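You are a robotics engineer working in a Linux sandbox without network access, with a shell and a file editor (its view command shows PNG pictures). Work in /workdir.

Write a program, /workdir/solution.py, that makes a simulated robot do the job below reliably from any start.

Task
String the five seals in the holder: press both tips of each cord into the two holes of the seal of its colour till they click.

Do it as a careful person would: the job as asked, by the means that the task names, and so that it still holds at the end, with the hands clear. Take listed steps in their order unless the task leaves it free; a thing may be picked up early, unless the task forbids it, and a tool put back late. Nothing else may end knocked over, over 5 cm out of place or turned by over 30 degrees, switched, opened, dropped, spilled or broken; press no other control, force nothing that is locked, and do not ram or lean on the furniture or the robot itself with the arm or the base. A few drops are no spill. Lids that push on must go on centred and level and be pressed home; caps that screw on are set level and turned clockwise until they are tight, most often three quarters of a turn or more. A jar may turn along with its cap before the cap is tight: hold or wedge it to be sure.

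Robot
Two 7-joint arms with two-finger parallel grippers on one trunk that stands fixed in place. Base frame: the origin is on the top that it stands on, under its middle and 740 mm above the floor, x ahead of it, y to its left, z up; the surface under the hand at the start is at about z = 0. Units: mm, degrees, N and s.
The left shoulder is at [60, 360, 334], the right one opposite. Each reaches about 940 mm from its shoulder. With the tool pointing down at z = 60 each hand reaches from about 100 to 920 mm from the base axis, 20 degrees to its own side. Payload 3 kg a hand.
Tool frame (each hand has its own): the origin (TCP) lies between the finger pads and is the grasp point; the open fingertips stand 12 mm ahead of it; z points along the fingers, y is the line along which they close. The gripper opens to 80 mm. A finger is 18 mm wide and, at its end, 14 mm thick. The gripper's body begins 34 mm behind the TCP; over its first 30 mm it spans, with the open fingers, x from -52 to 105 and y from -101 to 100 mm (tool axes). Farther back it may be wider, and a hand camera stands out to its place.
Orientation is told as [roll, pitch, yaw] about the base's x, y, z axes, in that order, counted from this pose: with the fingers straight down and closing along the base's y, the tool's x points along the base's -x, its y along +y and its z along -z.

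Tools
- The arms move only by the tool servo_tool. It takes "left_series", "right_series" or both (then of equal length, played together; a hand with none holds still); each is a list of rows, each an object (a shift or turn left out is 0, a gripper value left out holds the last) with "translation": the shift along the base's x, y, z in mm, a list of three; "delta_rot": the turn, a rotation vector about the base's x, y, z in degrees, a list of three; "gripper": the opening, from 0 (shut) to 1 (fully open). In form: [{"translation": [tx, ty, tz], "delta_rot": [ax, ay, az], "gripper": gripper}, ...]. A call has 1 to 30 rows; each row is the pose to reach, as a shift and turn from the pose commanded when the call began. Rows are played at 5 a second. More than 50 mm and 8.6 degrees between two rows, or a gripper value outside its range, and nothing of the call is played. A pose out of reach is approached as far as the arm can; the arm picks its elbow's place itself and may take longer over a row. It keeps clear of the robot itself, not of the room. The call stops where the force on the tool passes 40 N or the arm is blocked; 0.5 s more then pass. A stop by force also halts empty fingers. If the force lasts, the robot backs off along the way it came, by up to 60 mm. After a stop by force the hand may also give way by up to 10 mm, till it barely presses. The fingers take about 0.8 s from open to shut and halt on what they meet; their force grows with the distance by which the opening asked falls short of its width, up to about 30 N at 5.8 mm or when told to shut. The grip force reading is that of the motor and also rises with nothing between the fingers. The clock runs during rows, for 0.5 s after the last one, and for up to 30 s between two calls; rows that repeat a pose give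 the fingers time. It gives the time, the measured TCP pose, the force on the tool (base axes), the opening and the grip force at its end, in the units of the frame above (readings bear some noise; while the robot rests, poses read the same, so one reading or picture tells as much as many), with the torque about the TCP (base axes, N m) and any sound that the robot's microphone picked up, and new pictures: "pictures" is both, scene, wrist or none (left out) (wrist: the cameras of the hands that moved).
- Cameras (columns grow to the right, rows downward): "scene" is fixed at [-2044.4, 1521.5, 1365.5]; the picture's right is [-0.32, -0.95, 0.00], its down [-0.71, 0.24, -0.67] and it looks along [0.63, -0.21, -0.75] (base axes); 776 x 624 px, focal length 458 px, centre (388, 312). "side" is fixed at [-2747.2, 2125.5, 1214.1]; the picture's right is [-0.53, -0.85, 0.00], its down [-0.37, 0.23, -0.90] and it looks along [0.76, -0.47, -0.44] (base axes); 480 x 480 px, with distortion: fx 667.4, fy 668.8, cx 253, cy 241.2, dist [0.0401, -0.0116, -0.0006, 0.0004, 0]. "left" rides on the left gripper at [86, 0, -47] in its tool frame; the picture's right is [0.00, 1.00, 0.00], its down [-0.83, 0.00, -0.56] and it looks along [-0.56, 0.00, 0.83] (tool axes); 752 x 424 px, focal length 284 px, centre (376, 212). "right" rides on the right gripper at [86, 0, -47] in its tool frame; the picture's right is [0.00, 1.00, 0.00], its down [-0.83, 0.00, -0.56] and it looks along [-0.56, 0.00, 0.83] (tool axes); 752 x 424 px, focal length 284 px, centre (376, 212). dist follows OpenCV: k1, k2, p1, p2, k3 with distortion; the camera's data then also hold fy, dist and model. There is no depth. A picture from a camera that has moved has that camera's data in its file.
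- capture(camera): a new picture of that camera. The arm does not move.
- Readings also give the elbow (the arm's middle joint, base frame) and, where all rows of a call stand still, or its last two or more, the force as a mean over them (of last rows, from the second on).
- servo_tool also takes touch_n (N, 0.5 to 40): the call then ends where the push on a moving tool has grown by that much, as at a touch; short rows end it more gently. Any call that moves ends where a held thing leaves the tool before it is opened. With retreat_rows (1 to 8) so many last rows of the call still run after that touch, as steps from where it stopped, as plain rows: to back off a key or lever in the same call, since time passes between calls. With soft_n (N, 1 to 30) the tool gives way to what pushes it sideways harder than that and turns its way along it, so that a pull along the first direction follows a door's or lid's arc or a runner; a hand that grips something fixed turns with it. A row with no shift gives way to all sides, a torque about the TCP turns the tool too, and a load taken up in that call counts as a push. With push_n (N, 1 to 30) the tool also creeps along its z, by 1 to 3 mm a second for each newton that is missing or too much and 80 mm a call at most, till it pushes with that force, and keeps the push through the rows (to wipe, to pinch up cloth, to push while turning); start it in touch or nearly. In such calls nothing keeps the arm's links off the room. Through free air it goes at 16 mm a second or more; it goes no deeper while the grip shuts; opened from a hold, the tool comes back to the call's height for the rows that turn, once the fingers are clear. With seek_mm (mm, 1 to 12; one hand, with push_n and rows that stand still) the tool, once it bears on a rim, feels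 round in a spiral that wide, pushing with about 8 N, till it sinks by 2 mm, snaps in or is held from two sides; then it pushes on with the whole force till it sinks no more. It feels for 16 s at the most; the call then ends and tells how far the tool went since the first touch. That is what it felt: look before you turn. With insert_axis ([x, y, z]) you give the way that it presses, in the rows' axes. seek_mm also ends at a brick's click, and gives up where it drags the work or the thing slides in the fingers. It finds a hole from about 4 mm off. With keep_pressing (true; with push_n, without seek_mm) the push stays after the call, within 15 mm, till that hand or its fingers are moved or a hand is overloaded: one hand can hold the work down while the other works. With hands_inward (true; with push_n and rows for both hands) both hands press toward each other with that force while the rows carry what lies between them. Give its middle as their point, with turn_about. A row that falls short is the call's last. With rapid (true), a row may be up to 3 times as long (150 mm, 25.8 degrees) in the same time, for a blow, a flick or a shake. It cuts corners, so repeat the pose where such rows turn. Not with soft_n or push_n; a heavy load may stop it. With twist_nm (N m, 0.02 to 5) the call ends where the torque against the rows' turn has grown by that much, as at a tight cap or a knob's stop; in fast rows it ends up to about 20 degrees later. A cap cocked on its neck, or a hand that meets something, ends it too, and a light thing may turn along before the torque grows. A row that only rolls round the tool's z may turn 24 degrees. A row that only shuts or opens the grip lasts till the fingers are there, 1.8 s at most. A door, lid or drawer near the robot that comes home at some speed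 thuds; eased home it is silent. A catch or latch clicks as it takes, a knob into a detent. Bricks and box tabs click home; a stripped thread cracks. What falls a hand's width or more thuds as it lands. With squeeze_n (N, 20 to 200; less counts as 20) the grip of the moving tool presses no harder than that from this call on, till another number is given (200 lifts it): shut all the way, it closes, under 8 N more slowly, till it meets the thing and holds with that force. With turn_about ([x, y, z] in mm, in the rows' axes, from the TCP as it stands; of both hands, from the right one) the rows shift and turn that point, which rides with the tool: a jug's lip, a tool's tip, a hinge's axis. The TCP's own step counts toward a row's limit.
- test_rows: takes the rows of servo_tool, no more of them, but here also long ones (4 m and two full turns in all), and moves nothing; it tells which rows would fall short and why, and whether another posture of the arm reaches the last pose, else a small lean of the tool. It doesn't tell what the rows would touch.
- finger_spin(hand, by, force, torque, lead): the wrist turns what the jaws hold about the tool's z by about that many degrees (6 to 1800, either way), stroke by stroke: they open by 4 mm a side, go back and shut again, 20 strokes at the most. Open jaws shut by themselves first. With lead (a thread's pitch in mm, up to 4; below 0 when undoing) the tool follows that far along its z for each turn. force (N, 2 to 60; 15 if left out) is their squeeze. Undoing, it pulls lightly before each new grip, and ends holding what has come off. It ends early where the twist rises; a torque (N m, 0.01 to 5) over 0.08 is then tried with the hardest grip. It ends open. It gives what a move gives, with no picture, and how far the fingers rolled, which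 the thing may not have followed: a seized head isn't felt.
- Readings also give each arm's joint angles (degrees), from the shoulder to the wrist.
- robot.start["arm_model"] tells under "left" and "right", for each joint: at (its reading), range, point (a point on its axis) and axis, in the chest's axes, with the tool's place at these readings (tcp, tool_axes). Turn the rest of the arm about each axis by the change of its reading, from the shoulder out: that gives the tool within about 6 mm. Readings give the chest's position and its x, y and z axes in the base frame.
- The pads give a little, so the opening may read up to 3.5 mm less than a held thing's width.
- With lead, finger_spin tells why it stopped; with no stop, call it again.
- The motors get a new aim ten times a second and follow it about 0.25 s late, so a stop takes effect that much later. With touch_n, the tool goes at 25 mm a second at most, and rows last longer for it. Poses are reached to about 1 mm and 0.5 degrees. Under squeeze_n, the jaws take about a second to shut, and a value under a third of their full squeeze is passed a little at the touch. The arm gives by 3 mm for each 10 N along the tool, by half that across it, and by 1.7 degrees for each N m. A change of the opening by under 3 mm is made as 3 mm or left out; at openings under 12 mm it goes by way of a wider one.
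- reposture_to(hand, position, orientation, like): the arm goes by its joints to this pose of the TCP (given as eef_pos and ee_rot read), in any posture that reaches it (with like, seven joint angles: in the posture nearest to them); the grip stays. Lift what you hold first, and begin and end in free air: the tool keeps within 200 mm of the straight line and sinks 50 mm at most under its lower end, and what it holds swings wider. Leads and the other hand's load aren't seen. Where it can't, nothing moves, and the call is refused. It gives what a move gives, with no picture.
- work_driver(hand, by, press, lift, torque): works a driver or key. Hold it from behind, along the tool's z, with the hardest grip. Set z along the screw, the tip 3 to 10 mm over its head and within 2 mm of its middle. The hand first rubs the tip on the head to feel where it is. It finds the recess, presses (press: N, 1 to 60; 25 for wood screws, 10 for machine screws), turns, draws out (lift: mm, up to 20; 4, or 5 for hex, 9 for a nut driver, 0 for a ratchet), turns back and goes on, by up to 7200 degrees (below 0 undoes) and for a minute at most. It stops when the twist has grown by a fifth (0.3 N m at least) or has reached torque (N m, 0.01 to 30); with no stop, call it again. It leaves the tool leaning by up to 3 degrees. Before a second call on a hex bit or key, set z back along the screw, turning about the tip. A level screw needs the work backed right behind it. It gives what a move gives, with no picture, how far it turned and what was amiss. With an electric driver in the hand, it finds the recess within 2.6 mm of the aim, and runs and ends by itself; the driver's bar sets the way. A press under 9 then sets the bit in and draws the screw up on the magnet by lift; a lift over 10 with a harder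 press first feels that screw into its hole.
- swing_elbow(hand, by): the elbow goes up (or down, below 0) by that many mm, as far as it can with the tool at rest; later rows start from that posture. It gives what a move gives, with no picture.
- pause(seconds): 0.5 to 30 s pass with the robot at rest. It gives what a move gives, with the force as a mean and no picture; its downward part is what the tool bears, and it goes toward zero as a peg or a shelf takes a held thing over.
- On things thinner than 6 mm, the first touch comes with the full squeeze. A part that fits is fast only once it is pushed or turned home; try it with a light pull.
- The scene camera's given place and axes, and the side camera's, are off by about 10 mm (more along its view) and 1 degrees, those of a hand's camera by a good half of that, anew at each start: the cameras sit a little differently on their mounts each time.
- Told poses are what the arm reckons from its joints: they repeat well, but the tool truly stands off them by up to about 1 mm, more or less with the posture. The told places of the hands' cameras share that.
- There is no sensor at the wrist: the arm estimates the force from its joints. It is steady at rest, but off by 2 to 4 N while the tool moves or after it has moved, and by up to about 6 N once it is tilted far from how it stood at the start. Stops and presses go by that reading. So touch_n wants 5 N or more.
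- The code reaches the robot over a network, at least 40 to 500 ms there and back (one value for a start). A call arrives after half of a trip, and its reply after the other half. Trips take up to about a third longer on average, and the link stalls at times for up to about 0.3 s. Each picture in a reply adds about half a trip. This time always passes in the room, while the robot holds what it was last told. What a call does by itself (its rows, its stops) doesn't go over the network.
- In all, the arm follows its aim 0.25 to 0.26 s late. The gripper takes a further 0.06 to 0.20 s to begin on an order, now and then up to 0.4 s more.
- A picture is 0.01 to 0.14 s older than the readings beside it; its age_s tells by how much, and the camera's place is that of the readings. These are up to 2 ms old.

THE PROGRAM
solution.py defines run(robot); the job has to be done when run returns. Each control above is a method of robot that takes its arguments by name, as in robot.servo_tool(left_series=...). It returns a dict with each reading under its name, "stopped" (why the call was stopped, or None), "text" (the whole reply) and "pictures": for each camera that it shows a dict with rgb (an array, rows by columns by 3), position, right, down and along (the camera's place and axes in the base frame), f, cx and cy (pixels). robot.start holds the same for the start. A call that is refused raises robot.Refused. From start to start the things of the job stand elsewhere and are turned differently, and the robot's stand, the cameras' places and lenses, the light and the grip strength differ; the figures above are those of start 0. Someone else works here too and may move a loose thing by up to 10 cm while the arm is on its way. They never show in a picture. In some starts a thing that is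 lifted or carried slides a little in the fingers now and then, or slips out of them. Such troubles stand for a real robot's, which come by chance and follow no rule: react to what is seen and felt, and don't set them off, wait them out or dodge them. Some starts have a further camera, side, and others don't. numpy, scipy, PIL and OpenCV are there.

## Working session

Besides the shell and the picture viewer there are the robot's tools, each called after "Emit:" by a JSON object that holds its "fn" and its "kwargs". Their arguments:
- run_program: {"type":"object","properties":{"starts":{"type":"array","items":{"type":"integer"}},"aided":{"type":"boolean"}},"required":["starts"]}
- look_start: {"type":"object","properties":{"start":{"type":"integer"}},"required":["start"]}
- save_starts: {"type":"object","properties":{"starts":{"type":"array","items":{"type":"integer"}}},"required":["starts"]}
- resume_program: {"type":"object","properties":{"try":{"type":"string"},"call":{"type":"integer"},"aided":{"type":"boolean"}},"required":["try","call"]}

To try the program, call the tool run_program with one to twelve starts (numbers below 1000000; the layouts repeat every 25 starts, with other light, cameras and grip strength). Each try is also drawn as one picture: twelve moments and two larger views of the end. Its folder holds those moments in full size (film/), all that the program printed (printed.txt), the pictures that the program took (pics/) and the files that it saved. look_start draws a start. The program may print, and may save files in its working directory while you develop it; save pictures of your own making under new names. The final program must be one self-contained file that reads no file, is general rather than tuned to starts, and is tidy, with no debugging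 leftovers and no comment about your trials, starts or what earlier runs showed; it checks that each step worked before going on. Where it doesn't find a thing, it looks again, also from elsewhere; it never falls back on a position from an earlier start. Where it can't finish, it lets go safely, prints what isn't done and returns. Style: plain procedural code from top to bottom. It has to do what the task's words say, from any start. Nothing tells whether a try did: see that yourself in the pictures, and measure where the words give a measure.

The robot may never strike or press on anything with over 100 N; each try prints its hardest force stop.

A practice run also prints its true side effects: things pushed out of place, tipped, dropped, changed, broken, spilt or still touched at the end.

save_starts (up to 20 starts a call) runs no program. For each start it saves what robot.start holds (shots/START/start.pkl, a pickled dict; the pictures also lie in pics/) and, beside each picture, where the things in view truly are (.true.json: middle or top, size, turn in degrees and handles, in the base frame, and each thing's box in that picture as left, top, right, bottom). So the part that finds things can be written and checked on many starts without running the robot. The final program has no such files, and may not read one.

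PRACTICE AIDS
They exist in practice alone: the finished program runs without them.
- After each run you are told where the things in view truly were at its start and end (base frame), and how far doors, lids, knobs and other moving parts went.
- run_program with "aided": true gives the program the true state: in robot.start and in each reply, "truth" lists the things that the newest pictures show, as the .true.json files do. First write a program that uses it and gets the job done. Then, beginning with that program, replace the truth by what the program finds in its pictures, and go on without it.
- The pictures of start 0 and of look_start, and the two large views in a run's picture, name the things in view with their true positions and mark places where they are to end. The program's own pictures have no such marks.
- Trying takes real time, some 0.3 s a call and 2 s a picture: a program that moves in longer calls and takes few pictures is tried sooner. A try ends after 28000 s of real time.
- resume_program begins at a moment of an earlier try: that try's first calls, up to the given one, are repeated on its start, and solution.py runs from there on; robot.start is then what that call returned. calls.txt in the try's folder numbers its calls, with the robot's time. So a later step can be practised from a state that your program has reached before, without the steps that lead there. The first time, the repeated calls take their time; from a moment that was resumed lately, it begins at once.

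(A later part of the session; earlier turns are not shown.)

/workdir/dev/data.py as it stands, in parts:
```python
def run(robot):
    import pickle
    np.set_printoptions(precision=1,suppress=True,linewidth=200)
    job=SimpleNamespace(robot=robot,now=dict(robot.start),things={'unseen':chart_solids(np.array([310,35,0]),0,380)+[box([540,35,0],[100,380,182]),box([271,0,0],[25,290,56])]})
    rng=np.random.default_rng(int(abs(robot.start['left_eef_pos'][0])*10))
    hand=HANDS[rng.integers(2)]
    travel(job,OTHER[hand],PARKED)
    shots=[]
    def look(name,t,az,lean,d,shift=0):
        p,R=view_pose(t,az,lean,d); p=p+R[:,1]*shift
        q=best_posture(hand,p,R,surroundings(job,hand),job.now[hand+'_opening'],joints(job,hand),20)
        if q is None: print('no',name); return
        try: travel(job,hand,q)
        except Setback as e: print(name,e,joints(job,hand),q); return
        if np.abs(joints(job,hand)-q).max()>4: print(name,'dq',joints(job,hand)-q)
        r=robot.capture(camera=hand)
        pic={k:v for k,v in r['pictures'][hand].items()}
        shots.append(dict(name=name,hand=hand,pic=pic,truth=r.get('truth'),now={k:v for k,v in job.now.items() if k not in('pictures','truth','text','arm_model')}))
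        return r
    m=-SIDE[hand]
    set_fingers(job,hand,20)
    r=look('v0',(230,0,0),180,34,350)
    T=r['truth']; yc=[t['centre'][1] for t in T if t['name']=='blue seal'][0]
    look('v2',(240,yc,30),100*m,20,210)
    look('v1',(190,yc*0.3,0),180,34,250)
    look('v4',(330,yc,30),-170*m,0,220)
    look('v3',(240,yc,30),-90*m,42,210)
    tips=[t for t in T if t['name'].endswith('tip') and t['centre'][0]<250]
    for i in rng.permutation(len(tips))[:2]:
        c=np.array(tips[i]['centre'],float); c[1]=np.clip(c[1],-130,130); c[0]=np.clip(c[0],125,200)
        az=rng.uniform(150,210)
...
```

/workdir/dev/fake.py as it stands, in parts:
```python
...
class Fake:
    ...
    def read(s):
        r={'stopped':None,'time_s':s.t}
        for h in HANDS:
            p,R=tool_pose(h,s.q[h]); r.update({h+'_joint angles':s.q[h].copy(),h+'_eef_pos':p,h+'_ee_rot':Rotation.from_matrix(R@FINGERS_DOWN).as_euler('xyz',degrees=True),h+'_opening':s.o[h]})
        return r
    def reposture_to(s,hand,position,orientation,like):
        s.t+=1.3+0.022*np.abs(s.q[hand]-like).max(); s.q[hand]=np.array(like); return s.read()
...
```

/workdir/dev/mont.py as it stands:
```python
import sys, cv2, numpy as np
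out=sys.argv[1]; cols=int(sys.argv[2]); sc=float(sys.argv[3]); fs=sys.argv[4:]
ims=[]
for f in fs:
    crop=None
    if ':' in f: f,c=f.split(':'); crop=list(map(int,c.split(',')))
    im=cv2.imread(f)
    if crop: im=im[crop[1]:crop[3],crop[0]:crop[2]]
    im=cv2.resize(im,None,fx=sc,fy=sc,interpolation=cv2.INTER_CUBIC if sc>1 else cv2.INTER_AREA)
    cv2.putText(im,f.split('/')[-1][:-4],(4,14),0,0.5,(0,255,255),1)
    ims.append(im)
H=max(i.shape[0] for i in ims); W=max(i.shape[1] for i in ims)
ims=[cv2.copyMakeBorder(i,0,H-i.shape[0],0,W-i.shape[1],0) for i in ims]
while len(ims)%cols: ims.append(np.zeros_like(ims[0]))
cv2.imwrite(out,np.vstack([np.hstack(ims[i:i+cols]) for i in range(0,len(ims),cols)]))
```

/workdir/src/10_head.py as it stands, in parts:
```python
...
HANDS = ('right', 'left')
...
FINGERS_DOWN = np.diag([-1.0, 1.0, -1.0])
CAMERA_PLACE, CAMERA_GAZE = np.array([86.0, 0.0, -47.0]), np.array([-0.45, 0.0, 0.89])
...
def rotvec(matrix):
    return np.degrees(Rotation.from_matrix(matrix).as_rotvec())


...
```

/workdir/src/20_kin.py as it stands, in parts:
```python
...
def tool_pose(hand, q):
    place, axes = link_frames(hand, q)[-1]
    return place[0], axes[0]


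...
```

```bash
cd /workdir; ls -l --time-style=full-iso runs/010_start10*/printed.txt runs/010_start10*/solution.py | awk '{print $7,$9}'; ls runs/010_start100/pics; python3 dev/mont.py /tmp/m.png 2 1 runs/010_start10?/pics/00[1-9]*.png
```

```text
09:31:33.036713230 runs/010_start100/printed.txt
09:31:26.892358585 runs/010_start100/solution.py
09:31:31.804713171 runs/010_start101/printed.txt
09:31:26.088755737 runs/010_start101/solution.py
09:31:32.844713221 runs/010_start102/printed.txt
09:31:27.169200877 runs/010_start102/solution.py
09:31:33.264713241 runs/010_start103/printed.txt
09:31:27.349463016 runs/010_start103/solution.py
000_left.json
000_left.png
000_right.json
000_right.png
000_scene.json
000_scene.png
000_side.json
000_side.png
005_left.json
005_left.png
```

View /tmp/m.png

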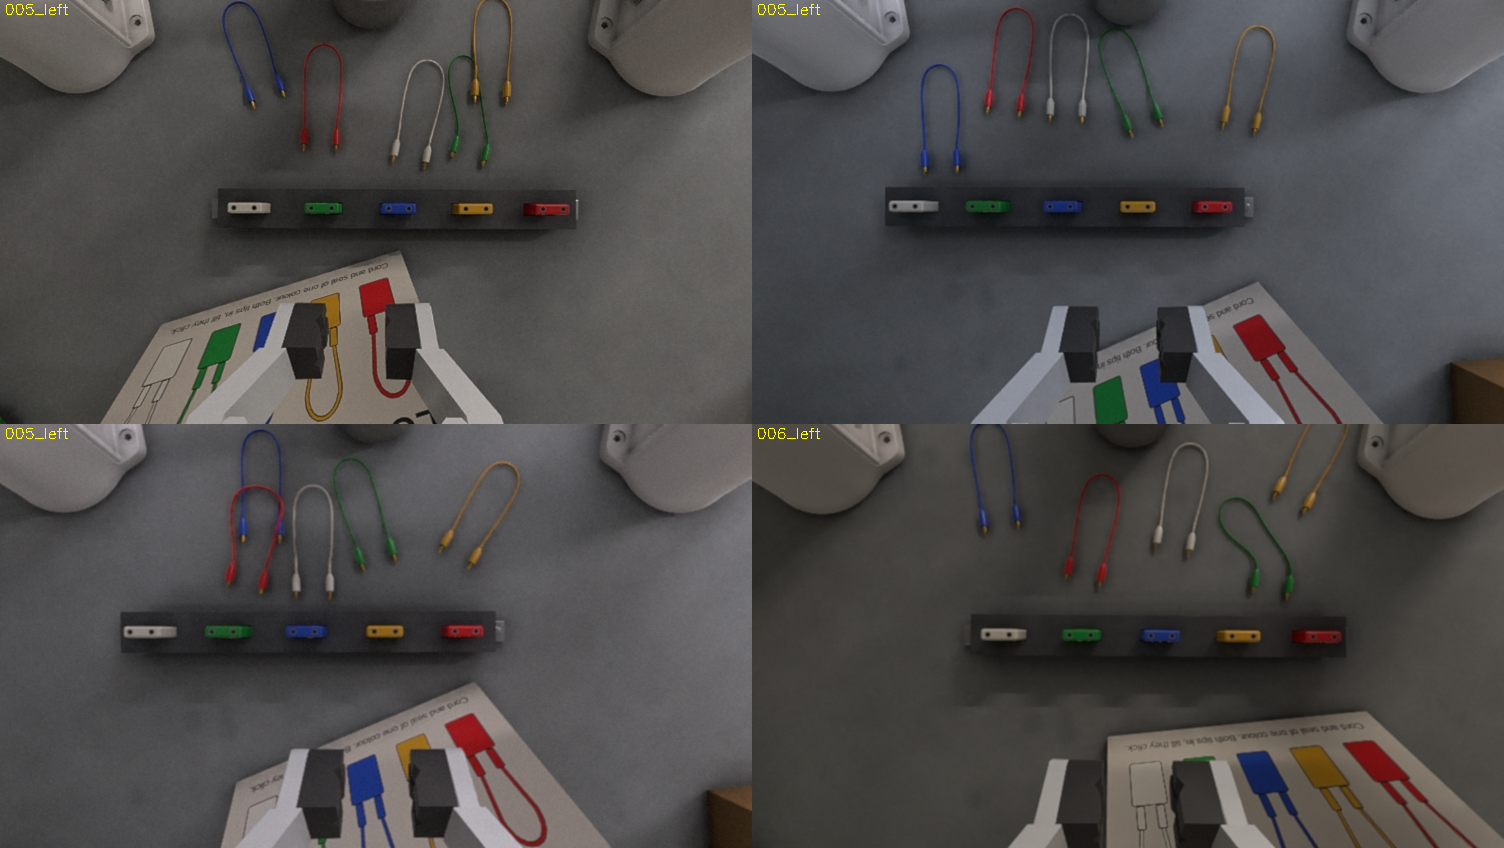

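```bash
cd /workdir && cat > /tmp/c.py <<'E'
exec(open('src/10_head.py').read())
import pickle,json,glob
np.set_printoptions(precision=2,suppress=True,linewidth=200)
for s in range(0,25,3):
    d=pickle.load(open(f'shots/{s}/start.pkl','rb'))
    o=[]
    for h in HANDS:
        R=Rotation.from_euler('xyz',d[h+'_ee_rot'],degrees=True).as_matrix()@FINGERS_DOWN; p=d['pictures'][h]
        o+=[(np.array(p['position'])-d[h+'_eef_pos'])@R,np.array(p['along'])@R,round(p['f'],1),p['cx'],p['cy'],p['rgb'].shape[:2],'dist' in p]
    print(s,*o)
for f in sorted(glob.glob('runs/010*/pics/00[1-9]*.json')): print(open(f).read().replace('\n','').replace('  ',''))
E
python3 /tmp/c.py; python3 dev/mont.py /tmp/m.png 4 0.5 $(for s in 0 1 2 3 4 5 6 7 8 9 10 11; do echo shots/$s/pics/000_left.png:0,250,752,424 shots/$s/pics/000_right.png:0,250,752,424; done)
```

```text
0 [ 85.5  -0.7 -47.1] [-0.56  0.    0.83] 283.8 376.0 212.0 (424, 752) False [ 85.9   0.3 -47.4] [-0.56  0.    0.83] 283.8 376.0 212.0 (424, 752) False
3 [ 86.5    0.25 -47.1 ] [-0.56 -0.    0.83] 283.8 376.0 212.0 (424, 752) False [ 85.1  -0.3 -47.3] [-0.56 -0.    0.83] 283.8 376.0 212.0 (424, 752) False
6 [ 86.4  -0.9 -47. ] [-0.56 -0.    0.83] 283.8 376.0 212.0 (424, 752) False [ 85.58   0.75 -47.45] [-0.56 -0.    0.83] 283.8 376.0 212.0 (424, 752) False
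9 [ 84.9   -0.25 -46.6 ] [-0.56 -0.    0.83] 283.8 376.0 212.0 (424, 752) False [ 86.3   0.2 -47.4] [-0.56 -0.    0.83] 283.8 376.0 212.0 (424, 752) False
12 [ 84.8   -0.08 -47.  ] [-0.56  0.    0.83] 283.8 376.0 212.0 (424, 752) False [ 86.84  -0.38 -47.5 ] [-0.56  0.    0.83] 283.8 376.0 212.0 (424, 752) False
15 [ 86.7   -0.02 -47.1 ] [-0.56  0.    0.83] 283.8 376.0 212.0 (424, 752) False [ 85.2   -0.15 -47.4 ] [-0.56  0.    0.83] 283.8 376.0 212.0 (424, 752) False
18 [ 85.4  -0.4 -46.7] [-0.56 -0.    0.83] 283.8 376.0 212.0 (424, 752) False [ 86.2   0.8 -47.5] [-0.56 -0.    0.83] 283.8 376.0 212.0 (424, 752) False
21 [ 86.1  -0.2 -46.4] [-0.56 -0.    0.83] 283.8 376.0 212.0 (424, 752) False [ 86.6    0.05 -47.2 ] [-0.56 -0.    0.83] 283.8 376.0 212.0 (424, 752) False
24 [ 85.4  -1.1 -47.2] [-0.56 -0.    0.83] 283.8 376.0 212.0 (424, 752) False [ 86.2   0.9 -47.3] [-0.56 -0.    0.83] 283.8 376.0 212.0 (424, 752) False
{"position": [274.4, -1.9, 346.4], "right": [0.0004, 1.0, 0.0051], "down": [1.0, -0.0004, 0.0028], "along": [0.0028, 0.0051, -1.0], "f": 283.8, "cx": 376.0, "cy": 212.0, "age_s": 0.024}
{"position": [274.0, -1.3, 346.1], "right": [-0.0024, 1.0, 0.0005], "down": [1.0, 0.0024, 0.006], "along": [0.006, 0.0005, -1.0], "f": 283.8, "cx": 376.0, "cy": 212.0, "age_s": 0.037}
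{"position": [273.6, -0.7, 345.8], "right": [0.0004, 1.0, 0.0018], "down": [1.0, -0.0004, 0.0105], "along": [0.0105, 0.0018, -1.0], "f": 283.8, "cx": 376.0, "cy": 212.0, "age_s": 0.029}
{"position": [274.4, -0.6, 346.9], "right": [-0.002, 1.0, 0.0008], "down": [1.0, 0.002, 0.0032], "along": [0.0032, 0.0008, -1.0], "f": 283.8, "cx": 376.0, "cy": 212.0, "age_s": 0.028}
```

View /tmp/m.png

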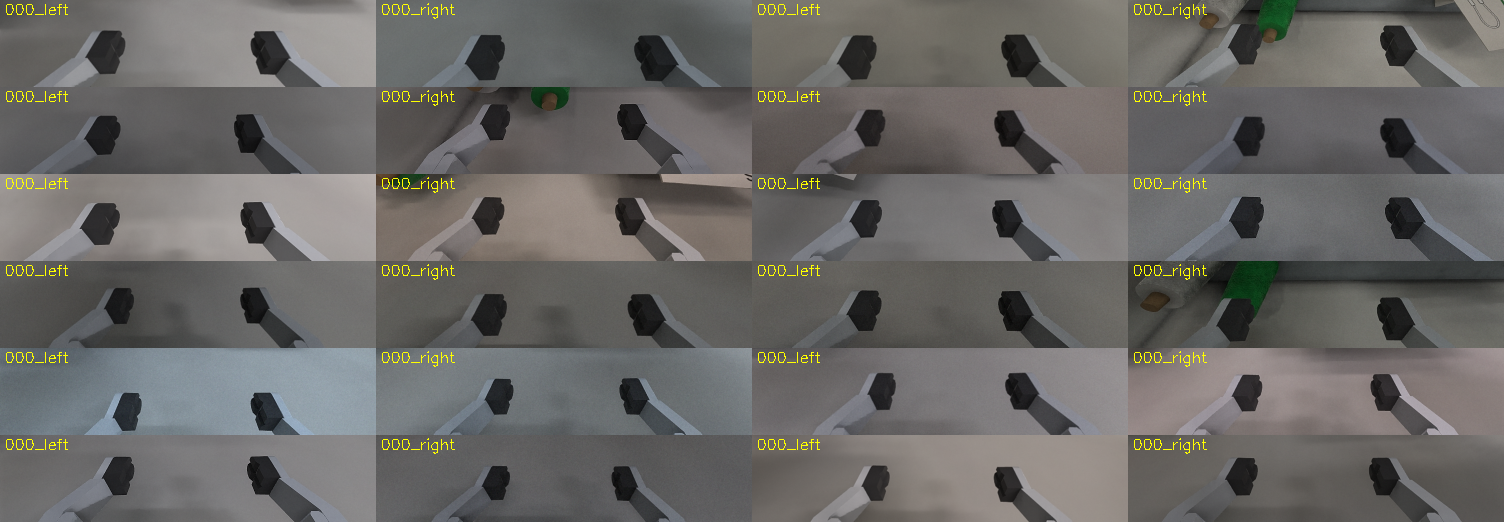

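```bash
cd /workdir && cat > /tmp/c.py <<'E'
exec(open('src/10_head.py').read());exec(open('src/20_kin.py').read())
import pickle,json,glob
np.set_printoptions(precision=2,suppress=True,linewidth=200)
def show(d,h,p):
    R=Rotation.from_euler('xyz',d[h+'_ee_rot'],degrees=True).as_matrix()@FINGERS_DOWN
    P,Q=tool_pose(h,np.array(d[h+'_joint angles']))
    print('cam-eef',np.array(p['position'])-R@CAMERA_PLACE-d[h+'_eef_pos'],'cam-fk',np.array(p['position'])-Q@CAMERA_PLACE-P,'eef-fk',d[h+'_eef_pos']-P,rotvec(R@Q.T), np.array(p['along'])@R*100)
for s in range(0,25,5):
    d=pickle.load(open(f'shots/{s}/start.pkl','rb'))
    show(d,'left',d['pictures']['left'])
print()
d=pickle.load(open(f'shots/3/start.pkl','rb'));show(d,'left',d['pictures']['left'])
for f in sorted(glob.glob('runs/004_start3/a[0-6].pkl')):
    d=pickle.load(open(f,'rb')); show(d['last'],'left',d['pic'])
E
python3 /tmp/c.py
```

```text
cam-eef [0.1 0.3 0.4] cam-fk [0.23 0.2  0.54] eef-fk [ 0.17 -0.03  0.22] [-0.03 -0.05  0.06] [-56.17   0.18  82.74]
cam-eef [-0.12 -0.3   0.55] cam-fk [-0.24 -0.14  0.24] eef-fk [-0.12  0.13 -0.3 ] [ 0.02 -0.   -0.03] [-56.1   -0.08  82.78]
cam-eef [0.08 0.9  0.25] cam-fk [0.07 0.98 0.3 ] eef-fk [-0.01  0.08  0.06] [ 0.01 -0.01 -0.  ] [-56.25   0.03  82.68]
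cam-eef [ 0.8  -0.15  0.4 ] cam-fk [ 0.98 -0.47  0.53] eef-fk [ 0.18 -0.43  0.14] [-0.08 -0.   -0.03] [-56.15   0.12  82.74]
cam-eef [ 0.7 -0.5  0.4] cam-fk [ 0.66 -0.94  0.17] eef-fk [-0.12 -0.57 -0.38] [ 0.    0.1  -0.09] [-56.19   0.05  82.72]

cam-eef [ 0.9 -0.3  0.3] cam-fk [ 1.1  -0.42  0.17] eef-fk [ 0.2  -0.04 -0.13] [ 0.01 -0.    0.05] [-56.28  -0.17  82.65]
cam-eef [ 0.81 -0.36  0.04] cam-fk [ 1.11 -0.49  0.28] eef-fk [ 0.41 -0.22  0.29] [-0.07 -0.08  0.02] [-56.19  -0.14  82.72]
cam-eef [ 0.71 -0.42  0.29] cam-fk [ 0.56 -0.36  0.18] eef-fk [-0.11  0.19 -0.16] [ 0.08 -0.    0.04] [-56.41  -0.03  82.57]
cam-eef [ 0.55 -0.36  0.6 ] cam-fk [ 0.14 -0.49  0.33] eef-fk [-0.55 -0.07 -0.38] [ 0.07  0.04 -0.07] [-56.34   0.02  82.62]
cam-eef [ 0.75 -0.76  0.2 ] cam-fk [ 0.91 -1.02  0.37] eef-fk [ 0.26 -0.35  0.36] [-0.12 -0.06  0.03] [-56.17  -0.07  82.74]
cam-eef [ 0.47 -0.68  0.15] cam-fk [ 0.81 -0.77  0.49] eef-fk [ 0.4  -0.12  0.39] [-0.03 -0.04  0.01] [-56.29   0.03  82.66]
cam-eef [ 0.47 -0.58  0.05] cam-fk [ 0.61 -0.57  0.17] eef-fk [0.12 0.03 0.09] [0.02 0.05 0.01] [-56.29   0.06  82.66]
cam-eef [ 0.47 -0.68  0.15] cam-fk [ 0.65 -1.01  0.5 ] eef-fk [ 0.09 -0.36  0.41] [-0.04 -0.04 -0.09] [-56.28   0.04  82.67]
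```

```bash
cd /workdir && python3 - <<'E'
s=open('dev/data.py').read()
s=s.replace("yc=[t['centre'][1] for t in T if t['name']=='blue seal'][0]","yc=0")
s=s.replace("look('v0',(230,0,0),180,34,350)","look('v0',(205,0,0),180,34,350)")
s=s.replace("int(abs(robot.start['left_eef_pos'][0])*10)","int(abs(robot.start['left_eef_pos'][1])*10)+1")
s=s.replace(">4: print",">7: print")
open('dev/data.py','w').write(s)
E
cat src/[123]*.py dev/data.py > solution.py
```

```text
(no output)
```

Emit:
{"fn": "run_program", "kwargs": {"starts": [104,105,106,107,108,109,110,111,112,113,114,121], "aided": true}}

```text
start 104: the program ran to its end; ended at 37 s after 24 calls; force stops 0; side effects: none; picture: runs/011_start104/film.png
truly, at the start (base frame, mm): red cord middle [116.0, -116.0, 2.0]; red cord tip middle [186.0, -102.0, 4.0], turned -94.0 degrees; red cord tip middle [183.0, -140.0, 4.0], turned -94.0 degrees; gold cord middle [125.0, 150.0, 2.0]; gold cord tip middle [193.0, 171.0, 4.0], turned -89.0 degrees; gold cord tip middle [194.0, 132.0, 4.0], turned -89.0 degrees; blue cord middle [79.0, -180.0, 2.0]; blue cord tip middle [150.0, -181.0, 4.0], turned -107.0 degrees; green cord middle [113.0, 87.0, 2.0]; green cord tip middle [183.0, 72.0, 4.0], turned -117.0 degrees; green cord tip middle [165.0, 38.0, 4.0], turned -117.0 degrees; white cord middle [116.0, -45.0, 2.0]; white cord tip middle [183.0, -22.0, 4.0], turned -87.0 degrees; white cord tip middle [185.0, -61.0, 4.0], turned -87.0 degrees; seal chart middle [532.0, 30.0, 89.0], turned -95.0 degrees; green cord cone middle [556.0, -520.0, 84.0], turned -90.0 degrees
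truly, at the end (base frame, mm): red cord middle [116.0, -116.0, 2.0]; red cord tip middle [186.0, -102.0, 4.0], turned -94.0 degrees; red cord tip middle [183.0, -140.0, 4.0], turned -94.0 degrees; gold cord middle [125.0, 150.0, 2.0]; gold cord tip middle [193.0, 171.0, 4.0], turned -89.0 degrees; gold cord tip middle [194.0, 132.0, 4.0], turned -89.0 degrees; blue cord middle [79.0, -180.0, 2.0]; blue cord tip middle [150.0, -181.0, 4.0], turned -107.0 degrees; green cord middle [113.0, 87.0, 2.0]; green cord tip middle [183.0, 72.0, 4.0], turned -117.0 degrees; green cord tip middle [165.0, 38.0, 4.0], turned -117.0 degrees; white cord middle [116.0, -45.0, 2.0]; white cord tip middle [183.0, -22.0, 4.0], turned -87.0 degrees; white cord tip middle [185.0, -61.0, 4.0], turned -87.0 degrees; gold seal middle [271.0, 60.0, 31.0], turned -90.0 degrees; red seal middle [271.0, 140.0, 31.0], turned -90.0 degrees
left 9 36.5

start 105: the program ran to its end; ended at 33 s after 23 calls; force stops 0; side effects: none; picture: runs/011_start105/film.png
truly, at the start (base frame, mm): box of seals middle [516.0, 600.0, 50.0], turned -85.0 degrees; seal chart middle [463.0, 23.0, 89.0], turned -117.0 degrees; green cord cone middle [556.0, -470.0, 84.0], turned -90.0 degrees; white seal middle [271.0, -130.0, 31.0], turned -90.0 degrees; green seal middle [271.0, -50.0, 31.0], turned -90.0 degrees; red seal middle [271.0, 190.0, 31.0], turned -90.0 degrees
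truly, at the end (base frame, mm): red cord middle [146.0, -45.0, 2.0]; red cord tip middle [213.0, -21.0, 4.0], turned -86.0 degrees; red cord tip middle [216.0, -59.0, 4.0], turned -86.0 degrees; gold cord middle [98.0, 189.0, 2.0]; gold cord tip middle [148.0, 240.0, 4.0], turned -61.0 degrees; gold cord tip middle [168.0, 203.0, 4.0], turned -61.0 degrees; blue cord middle [82.0, -104.0, 2.0]; blue cord tip middle [153.0, -98.0, 4.0], turned -101.0 degrees; blue cord tip middle [145.0, -137.0, 4.0], turned -101.0 degrees; green cord middle [96.0, 141.0, 3.0]; green cord tip middle [168.0, 151.0, 4.0], turned -102.0 degrees; green cord tip middle [159.0, 107.0, 4.0], turned -100.0 degrees; white cord middle [102.0, 49.0, 2.0]; white cord tip middle [168.0, 75.0, 4.0], turned -85.0 degrees; white cord tip middle [172.0, 36.0, 4.0], turned -85.0 degrees; gold seal middle [271.0, 110.0, 31.0], turned -90.0 degrees
left 9 32.4

start 106: the program ran to its end; ended at 37 s after 22 calls; force stops 0; side effects: none; picture: runs/011_start106/film.png
truly, at the start (base frame, mm): seal chart middle [442.0, 71.0, 89.0], turned -98.0 degrees; green cord cone middle [556.0, -520.0, 84.0], turned -90.0 degrees; white seal middle [271.0, -180.0, 31.0], turned -90.0 degrees; red seal middle [271.0, 140.0, 31.0], turned -90.0 degrees; green seal middle [271.0, -100.0, 31.0], turned -90.0 degrees; white cord cone middle [506.0, -640.0, 84.0], turned -90.0 degrees; blue seal middle [271.0, -20.0, 31.0], turned -90.0 degrees; box of seals middle [516.0, 550.0, 50.0], turned -85.0 degrees
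truly, at the end (base frame, mm): red cord middle [105.0, -157.0, 2.0]; red cord tip middle [152.0, -104.0, 4.0], turned -58.0 degrees; red cord tip middle [173.0, -137.0, 4.0], turned -58.0 degrees; gold cord middle [73.0, 176.0, 2.0]; gold cord tip middle [143.0, 162.0, 4.0], turned -117.0 degrees; gold cord tip middle [125.0, 127.0, 4.0], turned -117.0 degrees; blue cord middle [294.0, -194.0, 19.0]; blue cord tip middle [325.0, -240.0, 4.0], turned -125.0 degrees; green cord middle [126.0, 51.0, 2.0]; green cord tip middle [178.0, 100.0, 4.0], turned -62.0 degrees; green cord tip middle [196.0, 66.0, 4.0], turned -62.0 degrees; white cord middle [152.0, -50.0, 2.0]; white cord tip middle [208.0, -50.0, 4.0], turned -80.0 degrees; white cord tip middle [216.0, -92.0, 4.0], turned -80.0 degrees; gold seal middle [271.0, 60.0, 31.0], turned -90.0 degrees; blue seal middle [271.0, -20.0, 31.0], turned -90.0 degrees
left 9 35.9

start 107: the program ran to its end; ended at 23 s after 21 calls; force stops 0; side effects: none; picture: runs/011_start107/film.png
truly, at the start (base frame, mm): red cord middle [135.0, -199.0, 2.0]; red cord tip middle [176.0, -141.0, 4.0], turned -51.0 degrees; red cord tip middle [200.0, -171.0, 4.0], turned -51.0 degrees; gold cord middle [59.0, 133.0, 2.0]; gold cord tip middle [129.0, 125.0, 4.0], turned -112.0 degrees; gold cord tip middle [114.0, 89.0, 4.0], turned -112.0 degrees; blue cord middle [47.0, -195.0, 2.0]; blue cord tip middle [115.0, -217.0, 4.0], turned -125.0 degrees; blue cord tip middle [93.0, -250.0, 4.0], turned -124.0 degrees; green cord middle [138.0, 62.0, 2.0]; green cord tip middle [201.0, 95.0, 4.0], turned -78.0 degrees; green cord tip middle [209.0, 57.0, 4.0], turned -78.0 degrees; white cord middle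 [124.0, -95.0, 2.0]; white cord tip middle [188.0, -64.0, 4.0], turned -79.0 degrees; white cord tip middle [195.0, -102.0, 4.0], turned -79.0 degrees; seal chart middle [406.0, 22.0, 89.0], turned -83.0 degrees
truly, at the end (base frame, mm): red cord middle [135.0, -199.0, 2.0]; red cord tip middle [176.0, -141.0, 4.0], turned -51.0 degrees; red cord tip middle [200.0, -171.0, 4.0], turned -51.0 degrees; gold cord middle [59.0, 133.0, 2.0]; gold cord tip middle [129.0, 125.0, 4.0], turned -112.0 degrees; gold cord tip middle [114.0, 89.0, 4.0], turned -112.0 degrees; blue cord middle [47.0, -195.0, 2.0]; blue cord tip middle [115.0, -217.0, 4.0], turned -125.0 degrees; blue cord tip middle [93.0, -250.0, 4.0], turned -124.0 degrees; green cord middle [138.0, 62.0, 2.0]; green cord tip middle [201.0, 95.0, 4.0], turned -78.0 degrees; green cord tip middle [209.0, 57.0, 4.0], turned -78.0 degrees; white cord middle [124.0, -95.0, 2.0]; white cord tip middle [188.0, -64.0, 4.0], turned -79.0 degrees; white cord tip middle [195.0, -102.0, 4.0], turned -79.0 degrees; blue seal middle [271.0, -70.0, 31.0], turned -90.0 degrees
right 9 23.3

start 108: the program ran to its end; ended at 26 s after 20 calls; force stops 0; side effects: none; picture: runs/011_start108/film.png
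truly, at the start (base frame, mm): seal chart middle [408.0, 84.0, 89.0], turned -93.0 degrees; green seal middle [271.0, -50.0, 31.0], turned -90.0 degrees; white seal middle [271.0, -130.0, 31.0], turned -90.0 degrees; red seal middle [271.0, 190.0, 31.0], turned -90.0 degrees; blue seal middle [271.0, 30.0, 31.0], turned -90.0 degrees; gold seal middle [271.0, 110.0, 31.0], turned -90.0 degrees; box of seals middle [516.0, 600.0, 50.0], turned -85.0 degrees
truly, at the end (base frame, mm): red cord middle [113.0, -65.0, 2.0]; red cord tip middle [173.0, -26.0, 4.0], turned -73.0 degrees; red cord tip middle [184.0, -64.0, 4.0], turned -73.0 degrees; gold cord middle [30.0, 174.0, 2.0]; gold cord tip middle [98.0, 193.0, 4.0], turned -90.0 degrees; gold cord tip middle [98.0, 154.0, 4.0], turned -90.0 degrees; blue cord middle [72.0, -183.0, 2.0]; blue cord tip middle [121.0, -131.0, 4.0], turned -59.0 degrees; blue cord tip middle [141.0, -165.0, 4.0], turned -59.0 degrees; green cord middle [86.0, 107.0, 2.0]; green cord tip middle [156.0, 114.0, 4.0], turned -100.0 degrees; green cord tip middle [150.0, 76.0, 4.0], turned -100.0 degrees; white cord middle [145.0, 30.0, 2.0]; white cord tip middle [210.0, 60.0, 4.0], turned -81.0 degrees; white cord tip middle [216.0, 22.0, 4.0], turned -81.0 degrees; blue seal middle [271.0, 30.0, 31.0], turned -90.0 degrees
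v0 dq [ 9.   0.  -8.9  0.1 -0.3 -0.2  0.2]
right 9 25.0

start 109: the program ran to its end; ended at 20 s after 20 calls; force stops 0; side effects: none; picture: runs/011_start109/film.png
truly, at the start (base frame, mm): seal chart middle [489.0, -19.0, 89.0], turned -86.0 degrees; box of seals middle [516.0, 600.0, 50.0], turned -85.0 degrees; green cord cone middle [556.0, -470.0, 84.0], turned -90.0 degrees; white seal middle [271.0, -130.0, 31.0], turned -90.0 degrees; green seal middle [271.0, -50.0, 31.0], turned -90.0 degrees
truly, at the end (base frame, mm): red cord middle [129.0, -63.0, 2.0]; red cord tip middle [196.0, -39.0, 4.0], turned -86.0 degrees; red cord tip middle [199.0, -78.0, 4.0], turned -86.0 degrees; gold cord middle [114.0, 197.0, 2.0]; gold cord tip middle [184.0, 210.0, 4.0], turned -95.0 degrees; gold cord tip middle [181.0, 172.0, 4.0], turned -95.0 degrees; blue cord tip middle [169.0, -151.0, 4.0], turned -102.0 degrees; blue cord tip middle [162.0, -189.0, 4.0], turned -102.0 degrees; green cord middle [129.0, 115.0, 2.0]; green cord tip middle [200.0, 127.0, 4.0], turned -97.0 degrees; green cord tip middle [195.0, 88.0, 4.0], turned -97.0 degrees; white cord middle [136.0, 12.0, 2.0]; white cord tip middle [201.0, 41.0, 4.0], turned -82.0 degrees; white cord tip middle [206.0, 2.0, 4.0], turned -82.0 degrees; blue seal middle [271.0, 30.0, 31.0], turned -90.0 degrees; gold seal middle [271.0, 110.0, 31.0], turned -90.0 degrees
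right 9 20.2

start 110: the program ran to its end; ended at 36 s after 22 calls; force stops 0; side effects: none; picture: runs/011_start110/film.png
truly, at the start (base frame, mm): seal chart middle [459.0, -83.0, 89.0], turned -66.0 degrees; box of seals middle [516.0, 600.0, 50.0], turned -85.0 degrees; white seal middle [271.0, -130.0, 31.0], turned -90.0 degrees; green seal middle [271.0, -50.0, 31.0], turned -90.0 degrees; blue seal middle [271.0, 30.0, 31.0], turned -90.0 degrees; gold seal middle [271.0, 110.0, 31.0], turned -90.0 degrees
truly, at the end (base frame, mm): red cord middle [99.0, -83.0, 2.0]; red cord tip middle [159.0, -45.0, 4.0], turned -73.0 degrees; red cord tip middle [170.0, -82.0, 4.0], turned -73.0 degrees; blue cord middle [134.0, -205.0, 2.0]; blue cord tip middle [198.0, -173.0, 4.0], turned -79.0 degrees; blue cord tip middle [205.0, -211.0, 4.0], turned -79.0 degrees; white cord tip middle [171.0, 14.0, 4.0], turned -84.0 degrees; white seal middle [271.0, -130.0, 31.0], turned -90.0 degrees; green seal middle [271.0, -50.0, 31.0], turned -90.0 degrees; blue seal middle [271.0, 30.0, 31.0], turned -90.0 degrees; green cord cone middle [556.0, -470.0, 84.0], turned -90.0 degrees; seal chart middle [459.0, -83.0, 89.0], turned -66.0 degrees; white cord cone middle [506.0, -590.0, 84.0], turned -90.0 degrees; gold seal middle [271.0, 110.0, 31.0], turned -90.0 degrees
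left 9 35.5

start 111: the program ran to its end; ended at 20 s after 20 calls; force stops 0; side effects: none; picture: runs/011_start111/film.png
truly, at the start (base frame, mm): red cord middle [108.0, -34.0, 2.0]; gold cord middle [66.0, 203.0, 2.0]; gold cord tip middle [135.0, 221.0, 4.0], turned -91.0 degrees; gold cord tip middle [134.0, 182.0, 4.0], turned -91.0 degrees; blue cord middle [57.0, -138.0, 2.0]; blue cord tip middle [127.0, -127.0, 4.0], turned -96.0 degrees; blue cord tip middle [123.0, -165.0, 4.0], turned -96.0 degrees; green cord middle [80.0, 124.0, 2.0]; green cord tip middle [151.0, 122.0, 4.0], turned -107.0 degrees; white cord middle [106.0, 53.0, 2.0]; white cord tip middle [177.0, 43.0, 4.0], turned -114.0 degrees; white cord tip middle [161.0, 7.0, 4.0], turned -114.0 degrees; seal chart middle [443.0, 32.0, 89.0], turned -76.0 degrees; white seal middle [271.0, -130.0, 31.0], turned -90.0 degrees; box of seals middle [516.0, 600.0, 50.0], turned -85.0 degrees; green seal middle [271.0, -50.0, 31.0], turned -90.0 degrees
truly, at the end (base frame, mm): red cord middle [108.0, -34.0, 2.0]; red cord tip middle [179.0, -41.0, 4.0], turned -112.0 degrees; red cord tip middle [165.0, -77.0, 4.0], turned -112.0 degrees; gold cord middle [66.0, 203.0, 2.0]; gold cord tip middle [135.0, 221.0, 4.0], turned -91.0 degrees; gold cord tip middle [134.0, 182.0, 4.0], turned -91.0 degrees; blue cord middle [57.0, -138.0, 2.0]; blue cord tip middle [127.0, -127.0, 4.0], turned -96.0 degrees; blue cord tip middle [123.0, -165.0, 4.0], turned -96.0 degrees; green cord middle [80.0, 124.0, 2.0]; green cord tip middle [151.0, 122.0, 4.0], turned -107.0 degrees; green cord tip middle [140.0, 85.0, 4.0], turned -107.0 degrees; white cord middle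 [106.0, 53.0, 2.0]; white cord tip middle [177.0, 43.0, 4.0], turned -114.0 degrees; white cord tip middle [161.0, 7.0, 4.0], turned -114.0 degrees; green seal middle [271.0, -50.0, 31.0], turned -90.0 degrees
right 9 20.3

start 112: the program ran to its end; ended at 39 s after 24 calls; force stops 0; side effects: none; picture: runs/011_start112/film.png
truly, at the start (base frame, mm): red cord middle [125.0, -63.0, 2.0]; blue cord middle [49.0, -103.0, 2.0]; seal chart middle [479.0, 91.0, 89.0], turned -95.0 degrees; box of seals middle [516.0, 600.0, 50.0], turned -85.0 degrees; white seal middle [271.0, -130.0, 31.0], turned -90.0 degrees; green seal middle [271.0, -50.0, 31.0], turned -90.0 degrees
truly, at the end (base frame, mm): red cord middle [125.0, -63.0, 2.0]; red cord tip middle [185.0, -49.0, 4.0], turned -74.0 degrees; red cord tip middle [196.0, -86.0, 4.0], turned -74.0 degrees; gold cord tip middle [210.0, 165.0, 4.0], turned -78.0 degrees; blue cord middle [49.0, -103.0, 2.0]; blue cord tip middle [119.0, -109.0, 4.0], turned -111.0 degrees; blue cord tip middle [106.0, -145.0, 4.0], turned -111.0 degrees; green cord tip middle [175.0, 82.0, 4.0], turned -68.0 degrees; green cord tip middle [155.0, 39.0, 4.0], turned -95.0 degrees; white cord middle [129.0, 62.0, 4.0]; white cord tip middle [181.0, 94.0, 4.0], turned -99.0 degrees; white cord tip middle [210.0, 46.0, 4.0], turned -98.0 degrees; green seal middle [271.0, -50.0, 31.0], turned -90.0 degrees; white seal middle [271.0, -130.0, 31.0], turned -90.0 degrees; blue seal middle [271.0, 30.0, 31.0], turned -90.0 degrees; gold seal middle [271.0, 110.0, 31.0], turned -90.0 degrees
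left 9 38.3

start 113: the program ran to its end; ended at 25 s after 19 calls; force stops 0; side effects: none; picture: runs/011_start113/film.png
truly, at the start (base frame, mm): seal chart middle [481.0, 14.0, 89.0], turned -114.0 degrees; box of seals middle [516.0, 600.0, 50.0], turned -85.0 degrees; red seal middle [271.0, 190.0, 31.0], turned -90.0 degrees; green seal middle [271.0, -50.0, 31.0], turned -90.0 degrees; white seal middle [271.0, -130.0, 31.0], turned -90.0 degrees; blue seal middle [271.0, 30.0, 31.0], turned -90.0 degrees
truly, at the end (base frame, mm): red cord middle [136.0, -75.0, 2.0]; red cord tip middle [197.0, -39.0, 4.0], turned -75.0 degrees; red cord tip middle [207.0, -77.0, 4.0], turned -75.0 degrees; blue cord middle [140.0, -188.0, 2.0]; blue cord tip middle [199.0, -148.0, 4.0], turned -71.0 degrees; blue cord tip middle [211.0, -185.0, 4.0], turned -71.0 degrees; green cord tip middle [209.0, 145.0, 4.0], turned -101.0 degrees; white cord middle [145.0, 28.0, 2.0]; white cord tip middle [213.0, 50.0, 4.0], turned -88.0 degrees; white cord tip middle [214.0, 11.0, 4.0], turned -88.0 degrees; white seal middle [271.0, -130.0, 31.0], turned -90.0 degrees; green seal middle [271.0, -50.0, 31.0], turned -90.0 degrees; blue seal middle [271.0, 30.0, 31.0], turned -90.0 degrees; box of seals middle [516.0, 600.0, 50.0], turned -85.0 degrees; gold seal middle [271.0, 110.0, 31.0], turned -90.0 degrees; seal chart middle [481.0, 14.0, 89.0], turned -114.0 degrees
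c5 there is no clear way to the next posture [-17.4   0.3  65.6 158.1  16.5  43.9  15.4] [-36.1   1.4  83.8 158.1  14.8  43.8  17. ]
right 7 25.0

start 114: the program ran to its end; ended at 23 s after 21 calls; force stops 0; side effects: none; picture: runs/011_start114/film.png
truly, at the start (base frame, mm): red cord middle [113.0, -181.0, 2.0]; gold cord middle [131.0, 181.0, 2.0]; blue cord middle [43.0, -219.0, 2.0]; green cord middle [120.0, 31.0, 2.0]; white cord middle [122.0, -66.0, 2.0]; seal chart middle [537.0, -70.0, 89.0], turned -92.0 degrees; gold seal middle [271.0, 10.0, 31.0], turned -90.0 degrees; blue seal middle [271.0, -70.0, 31.0], turned -90.0 degrees; red seal middle [271.0, 90.0, 31.0], turned -90.0 degrees; green seal middle [271.0, -150.0, 31.0], turned -90.0 degrees; white seal middle [271.0, -230.0, 31.0], turned -90.0 degrees; green cord cone middle [556.0, -570.0, 84.0], turned -90.0 degrees; white cord cone middle [506.0, -690.0, 84.0], turned -90.0 degrees
truly, at the end (base frame, mm): red cord middle [113.0, -181.0, 2.0]; gold cord middle [131.0, 181.0, 2.0]; gold cord tip middle [200.0, 163.0, 4.0], turned -121.0 degrees; gold cord tip middle [180.0, 130.0, 4.0], turned -121.0 degrees; blue cord middle [43.0, -219.0, 2.0]; green cord middle [120.0, 31.0, 2.0]; green cord tip middle [188.0, 51.0, 4.0], turned -90.0 degrees; green cord tip middle [189.0, 12.0, 4.0], turned -90.0 degrees; white cord middle [122.0, -66.0, 2.0]; white cord tip middle [188.0, -40.0, 4.0], turned -84.0 degrees; white cord tip middle [192.0, -79.0, 4.0], turned -84.0 degrees; gold seal middle [271.0, 10.0, 31.0], turned -90.0 degrees; red seal middle [271.0, 90.0, 31.0], turned -90.0 degrees; blue seal middle [271.0, -70.0, 31.0], turned -90.0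 degrees; green seal middle [271.0, -150.0, 31.0], turned -90.0 degrees; box of seals middle [516.0, 500.0, 50.0], turned -85.0 degrees
right 9 22.8

start 121: the program ran to its end; ended at 29 s after 19 calls; force stops 0; side effects: none; picture: runs/011_start121/film.png
truly, at the start (base frame, mm): red cord middle [282.0, 30.0, 26.0]; gold cord middle [31.0, 85.0, 2.0]; gold cord tip middle [90.0, 67.0, 4.0], turned -75.0 degrees; blue cord middle [132.0, -88.0, 2.0]; blue cord tip middle [196.0, -56.0, 4.0], turned -80.0 degrees; green cord middle [132.0, 122.0, 2.0]; white cord middle [113.0, 56.0, 2.0]; seal chart middle [497.0, 166.0, 89.0], turned -80.0 degrees; box of seals middle [516.0, 600.0, 50.0], turned -85.0 degrees; red seal middle [271.0, 190.0, 31.0], turned -90.0 degrees; green seal middle [271.0, -50.0, 31.0], turned -90.0 degrees; white seal middle [271.0, -130.0, 31.0], turned -90.0 degrees; blue seal middle [271.0, 30.0, 31.0], turned -90.0 degrees; gold seal middle [271.0, 110.0, 31.0], turned -90.0 degrees
truly, at the end (base frame, mm): red cord middle [282.0, 30.0, 26.0]; red cord tip middle [328.0, 67.0, 4.0], turned -66.0 degrees; red cord tip middle [345.0, 28.0, 4.0], turned -66.0 degrees; gold cord middle [31.0, 85.0, 2.0]; gold cord tip middle [107.0, 112.0, 4.0], turned -86.0 degrees; gold cord tip middle [90.0, 67.0, 4.0], turned -75.0 degrees; blue cord middle [132.0, -88.0, 2.0]; blue cord tip middle [196.0, -56.0, 4.0], turned -80.0 degrees; blue cord tip middle [203.0, -94.0, 4.0], turned -80.0 degrees; green cord middle [132.0, 122.0, 2.0]; green cord tip middle [190.0, 154.0, 4.0], turned -66.0 degrees; green cord tip middle [206.0, 119.0, 4.0], turned -66.0 degrees; white cord middle [113.0, 56.0, 2.0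]; white cord tip middle [184.0, 59.0, 4.0], turned -105.0 degrees; white cord tip middle [175.0, 21.0, 4.0], turned -103.0 degrees; green seal middle [271.0, -50.0, 31.0], turned -90.0 degrees
no c0
left 7 28.4
```

```bash
cd /workdir; ls -l --time-style=full-iso runs/011_start1*/printed.txt runs/011_start1*/solution.py | awk '{printf "%s ", substr($7,1,8)}'; cat > /tmp/v.py <<'E'
import pickle,cv2,numpy as np,sys
ims=[]
for a in sys.argv[1:]:
    s,n=a.split(':'); S=pickle.load(open(f'/workdir/runs/011_start{s}/shots.pkl','rb')); x=S[int(n)]
    im=np.ascontiguousarray(np.array(x['pic']['rgb'],np.uint8)[:,:,::-1]); cv2.putText(im,s+x['name'],(4,14),0,0.5,(0,255,255),1); ims.append(im)
cv2.imwrite('/tmp/m.png',np.vstack([np.hstack(ims[i:i+2]) for i in range(0,len(ims),2)]))
E
python3 /tmp/v.py 106:0 106:3 121:0 121:1 112:2 121:4
```

```text
09:36:43 09:36:07 09:36:54 09:36:21 09:36:42 09:36:08 09:36:44 09:36:19 09:37:00 09:36:35 09:36:57 09:36:36 09:36:55 09:36:20 09:36:28 09:36:06 09:37:10 09:36:35 09:36:31 09:36:07 09:36:45 09:36:21 09:37:02 09:36:36 
```

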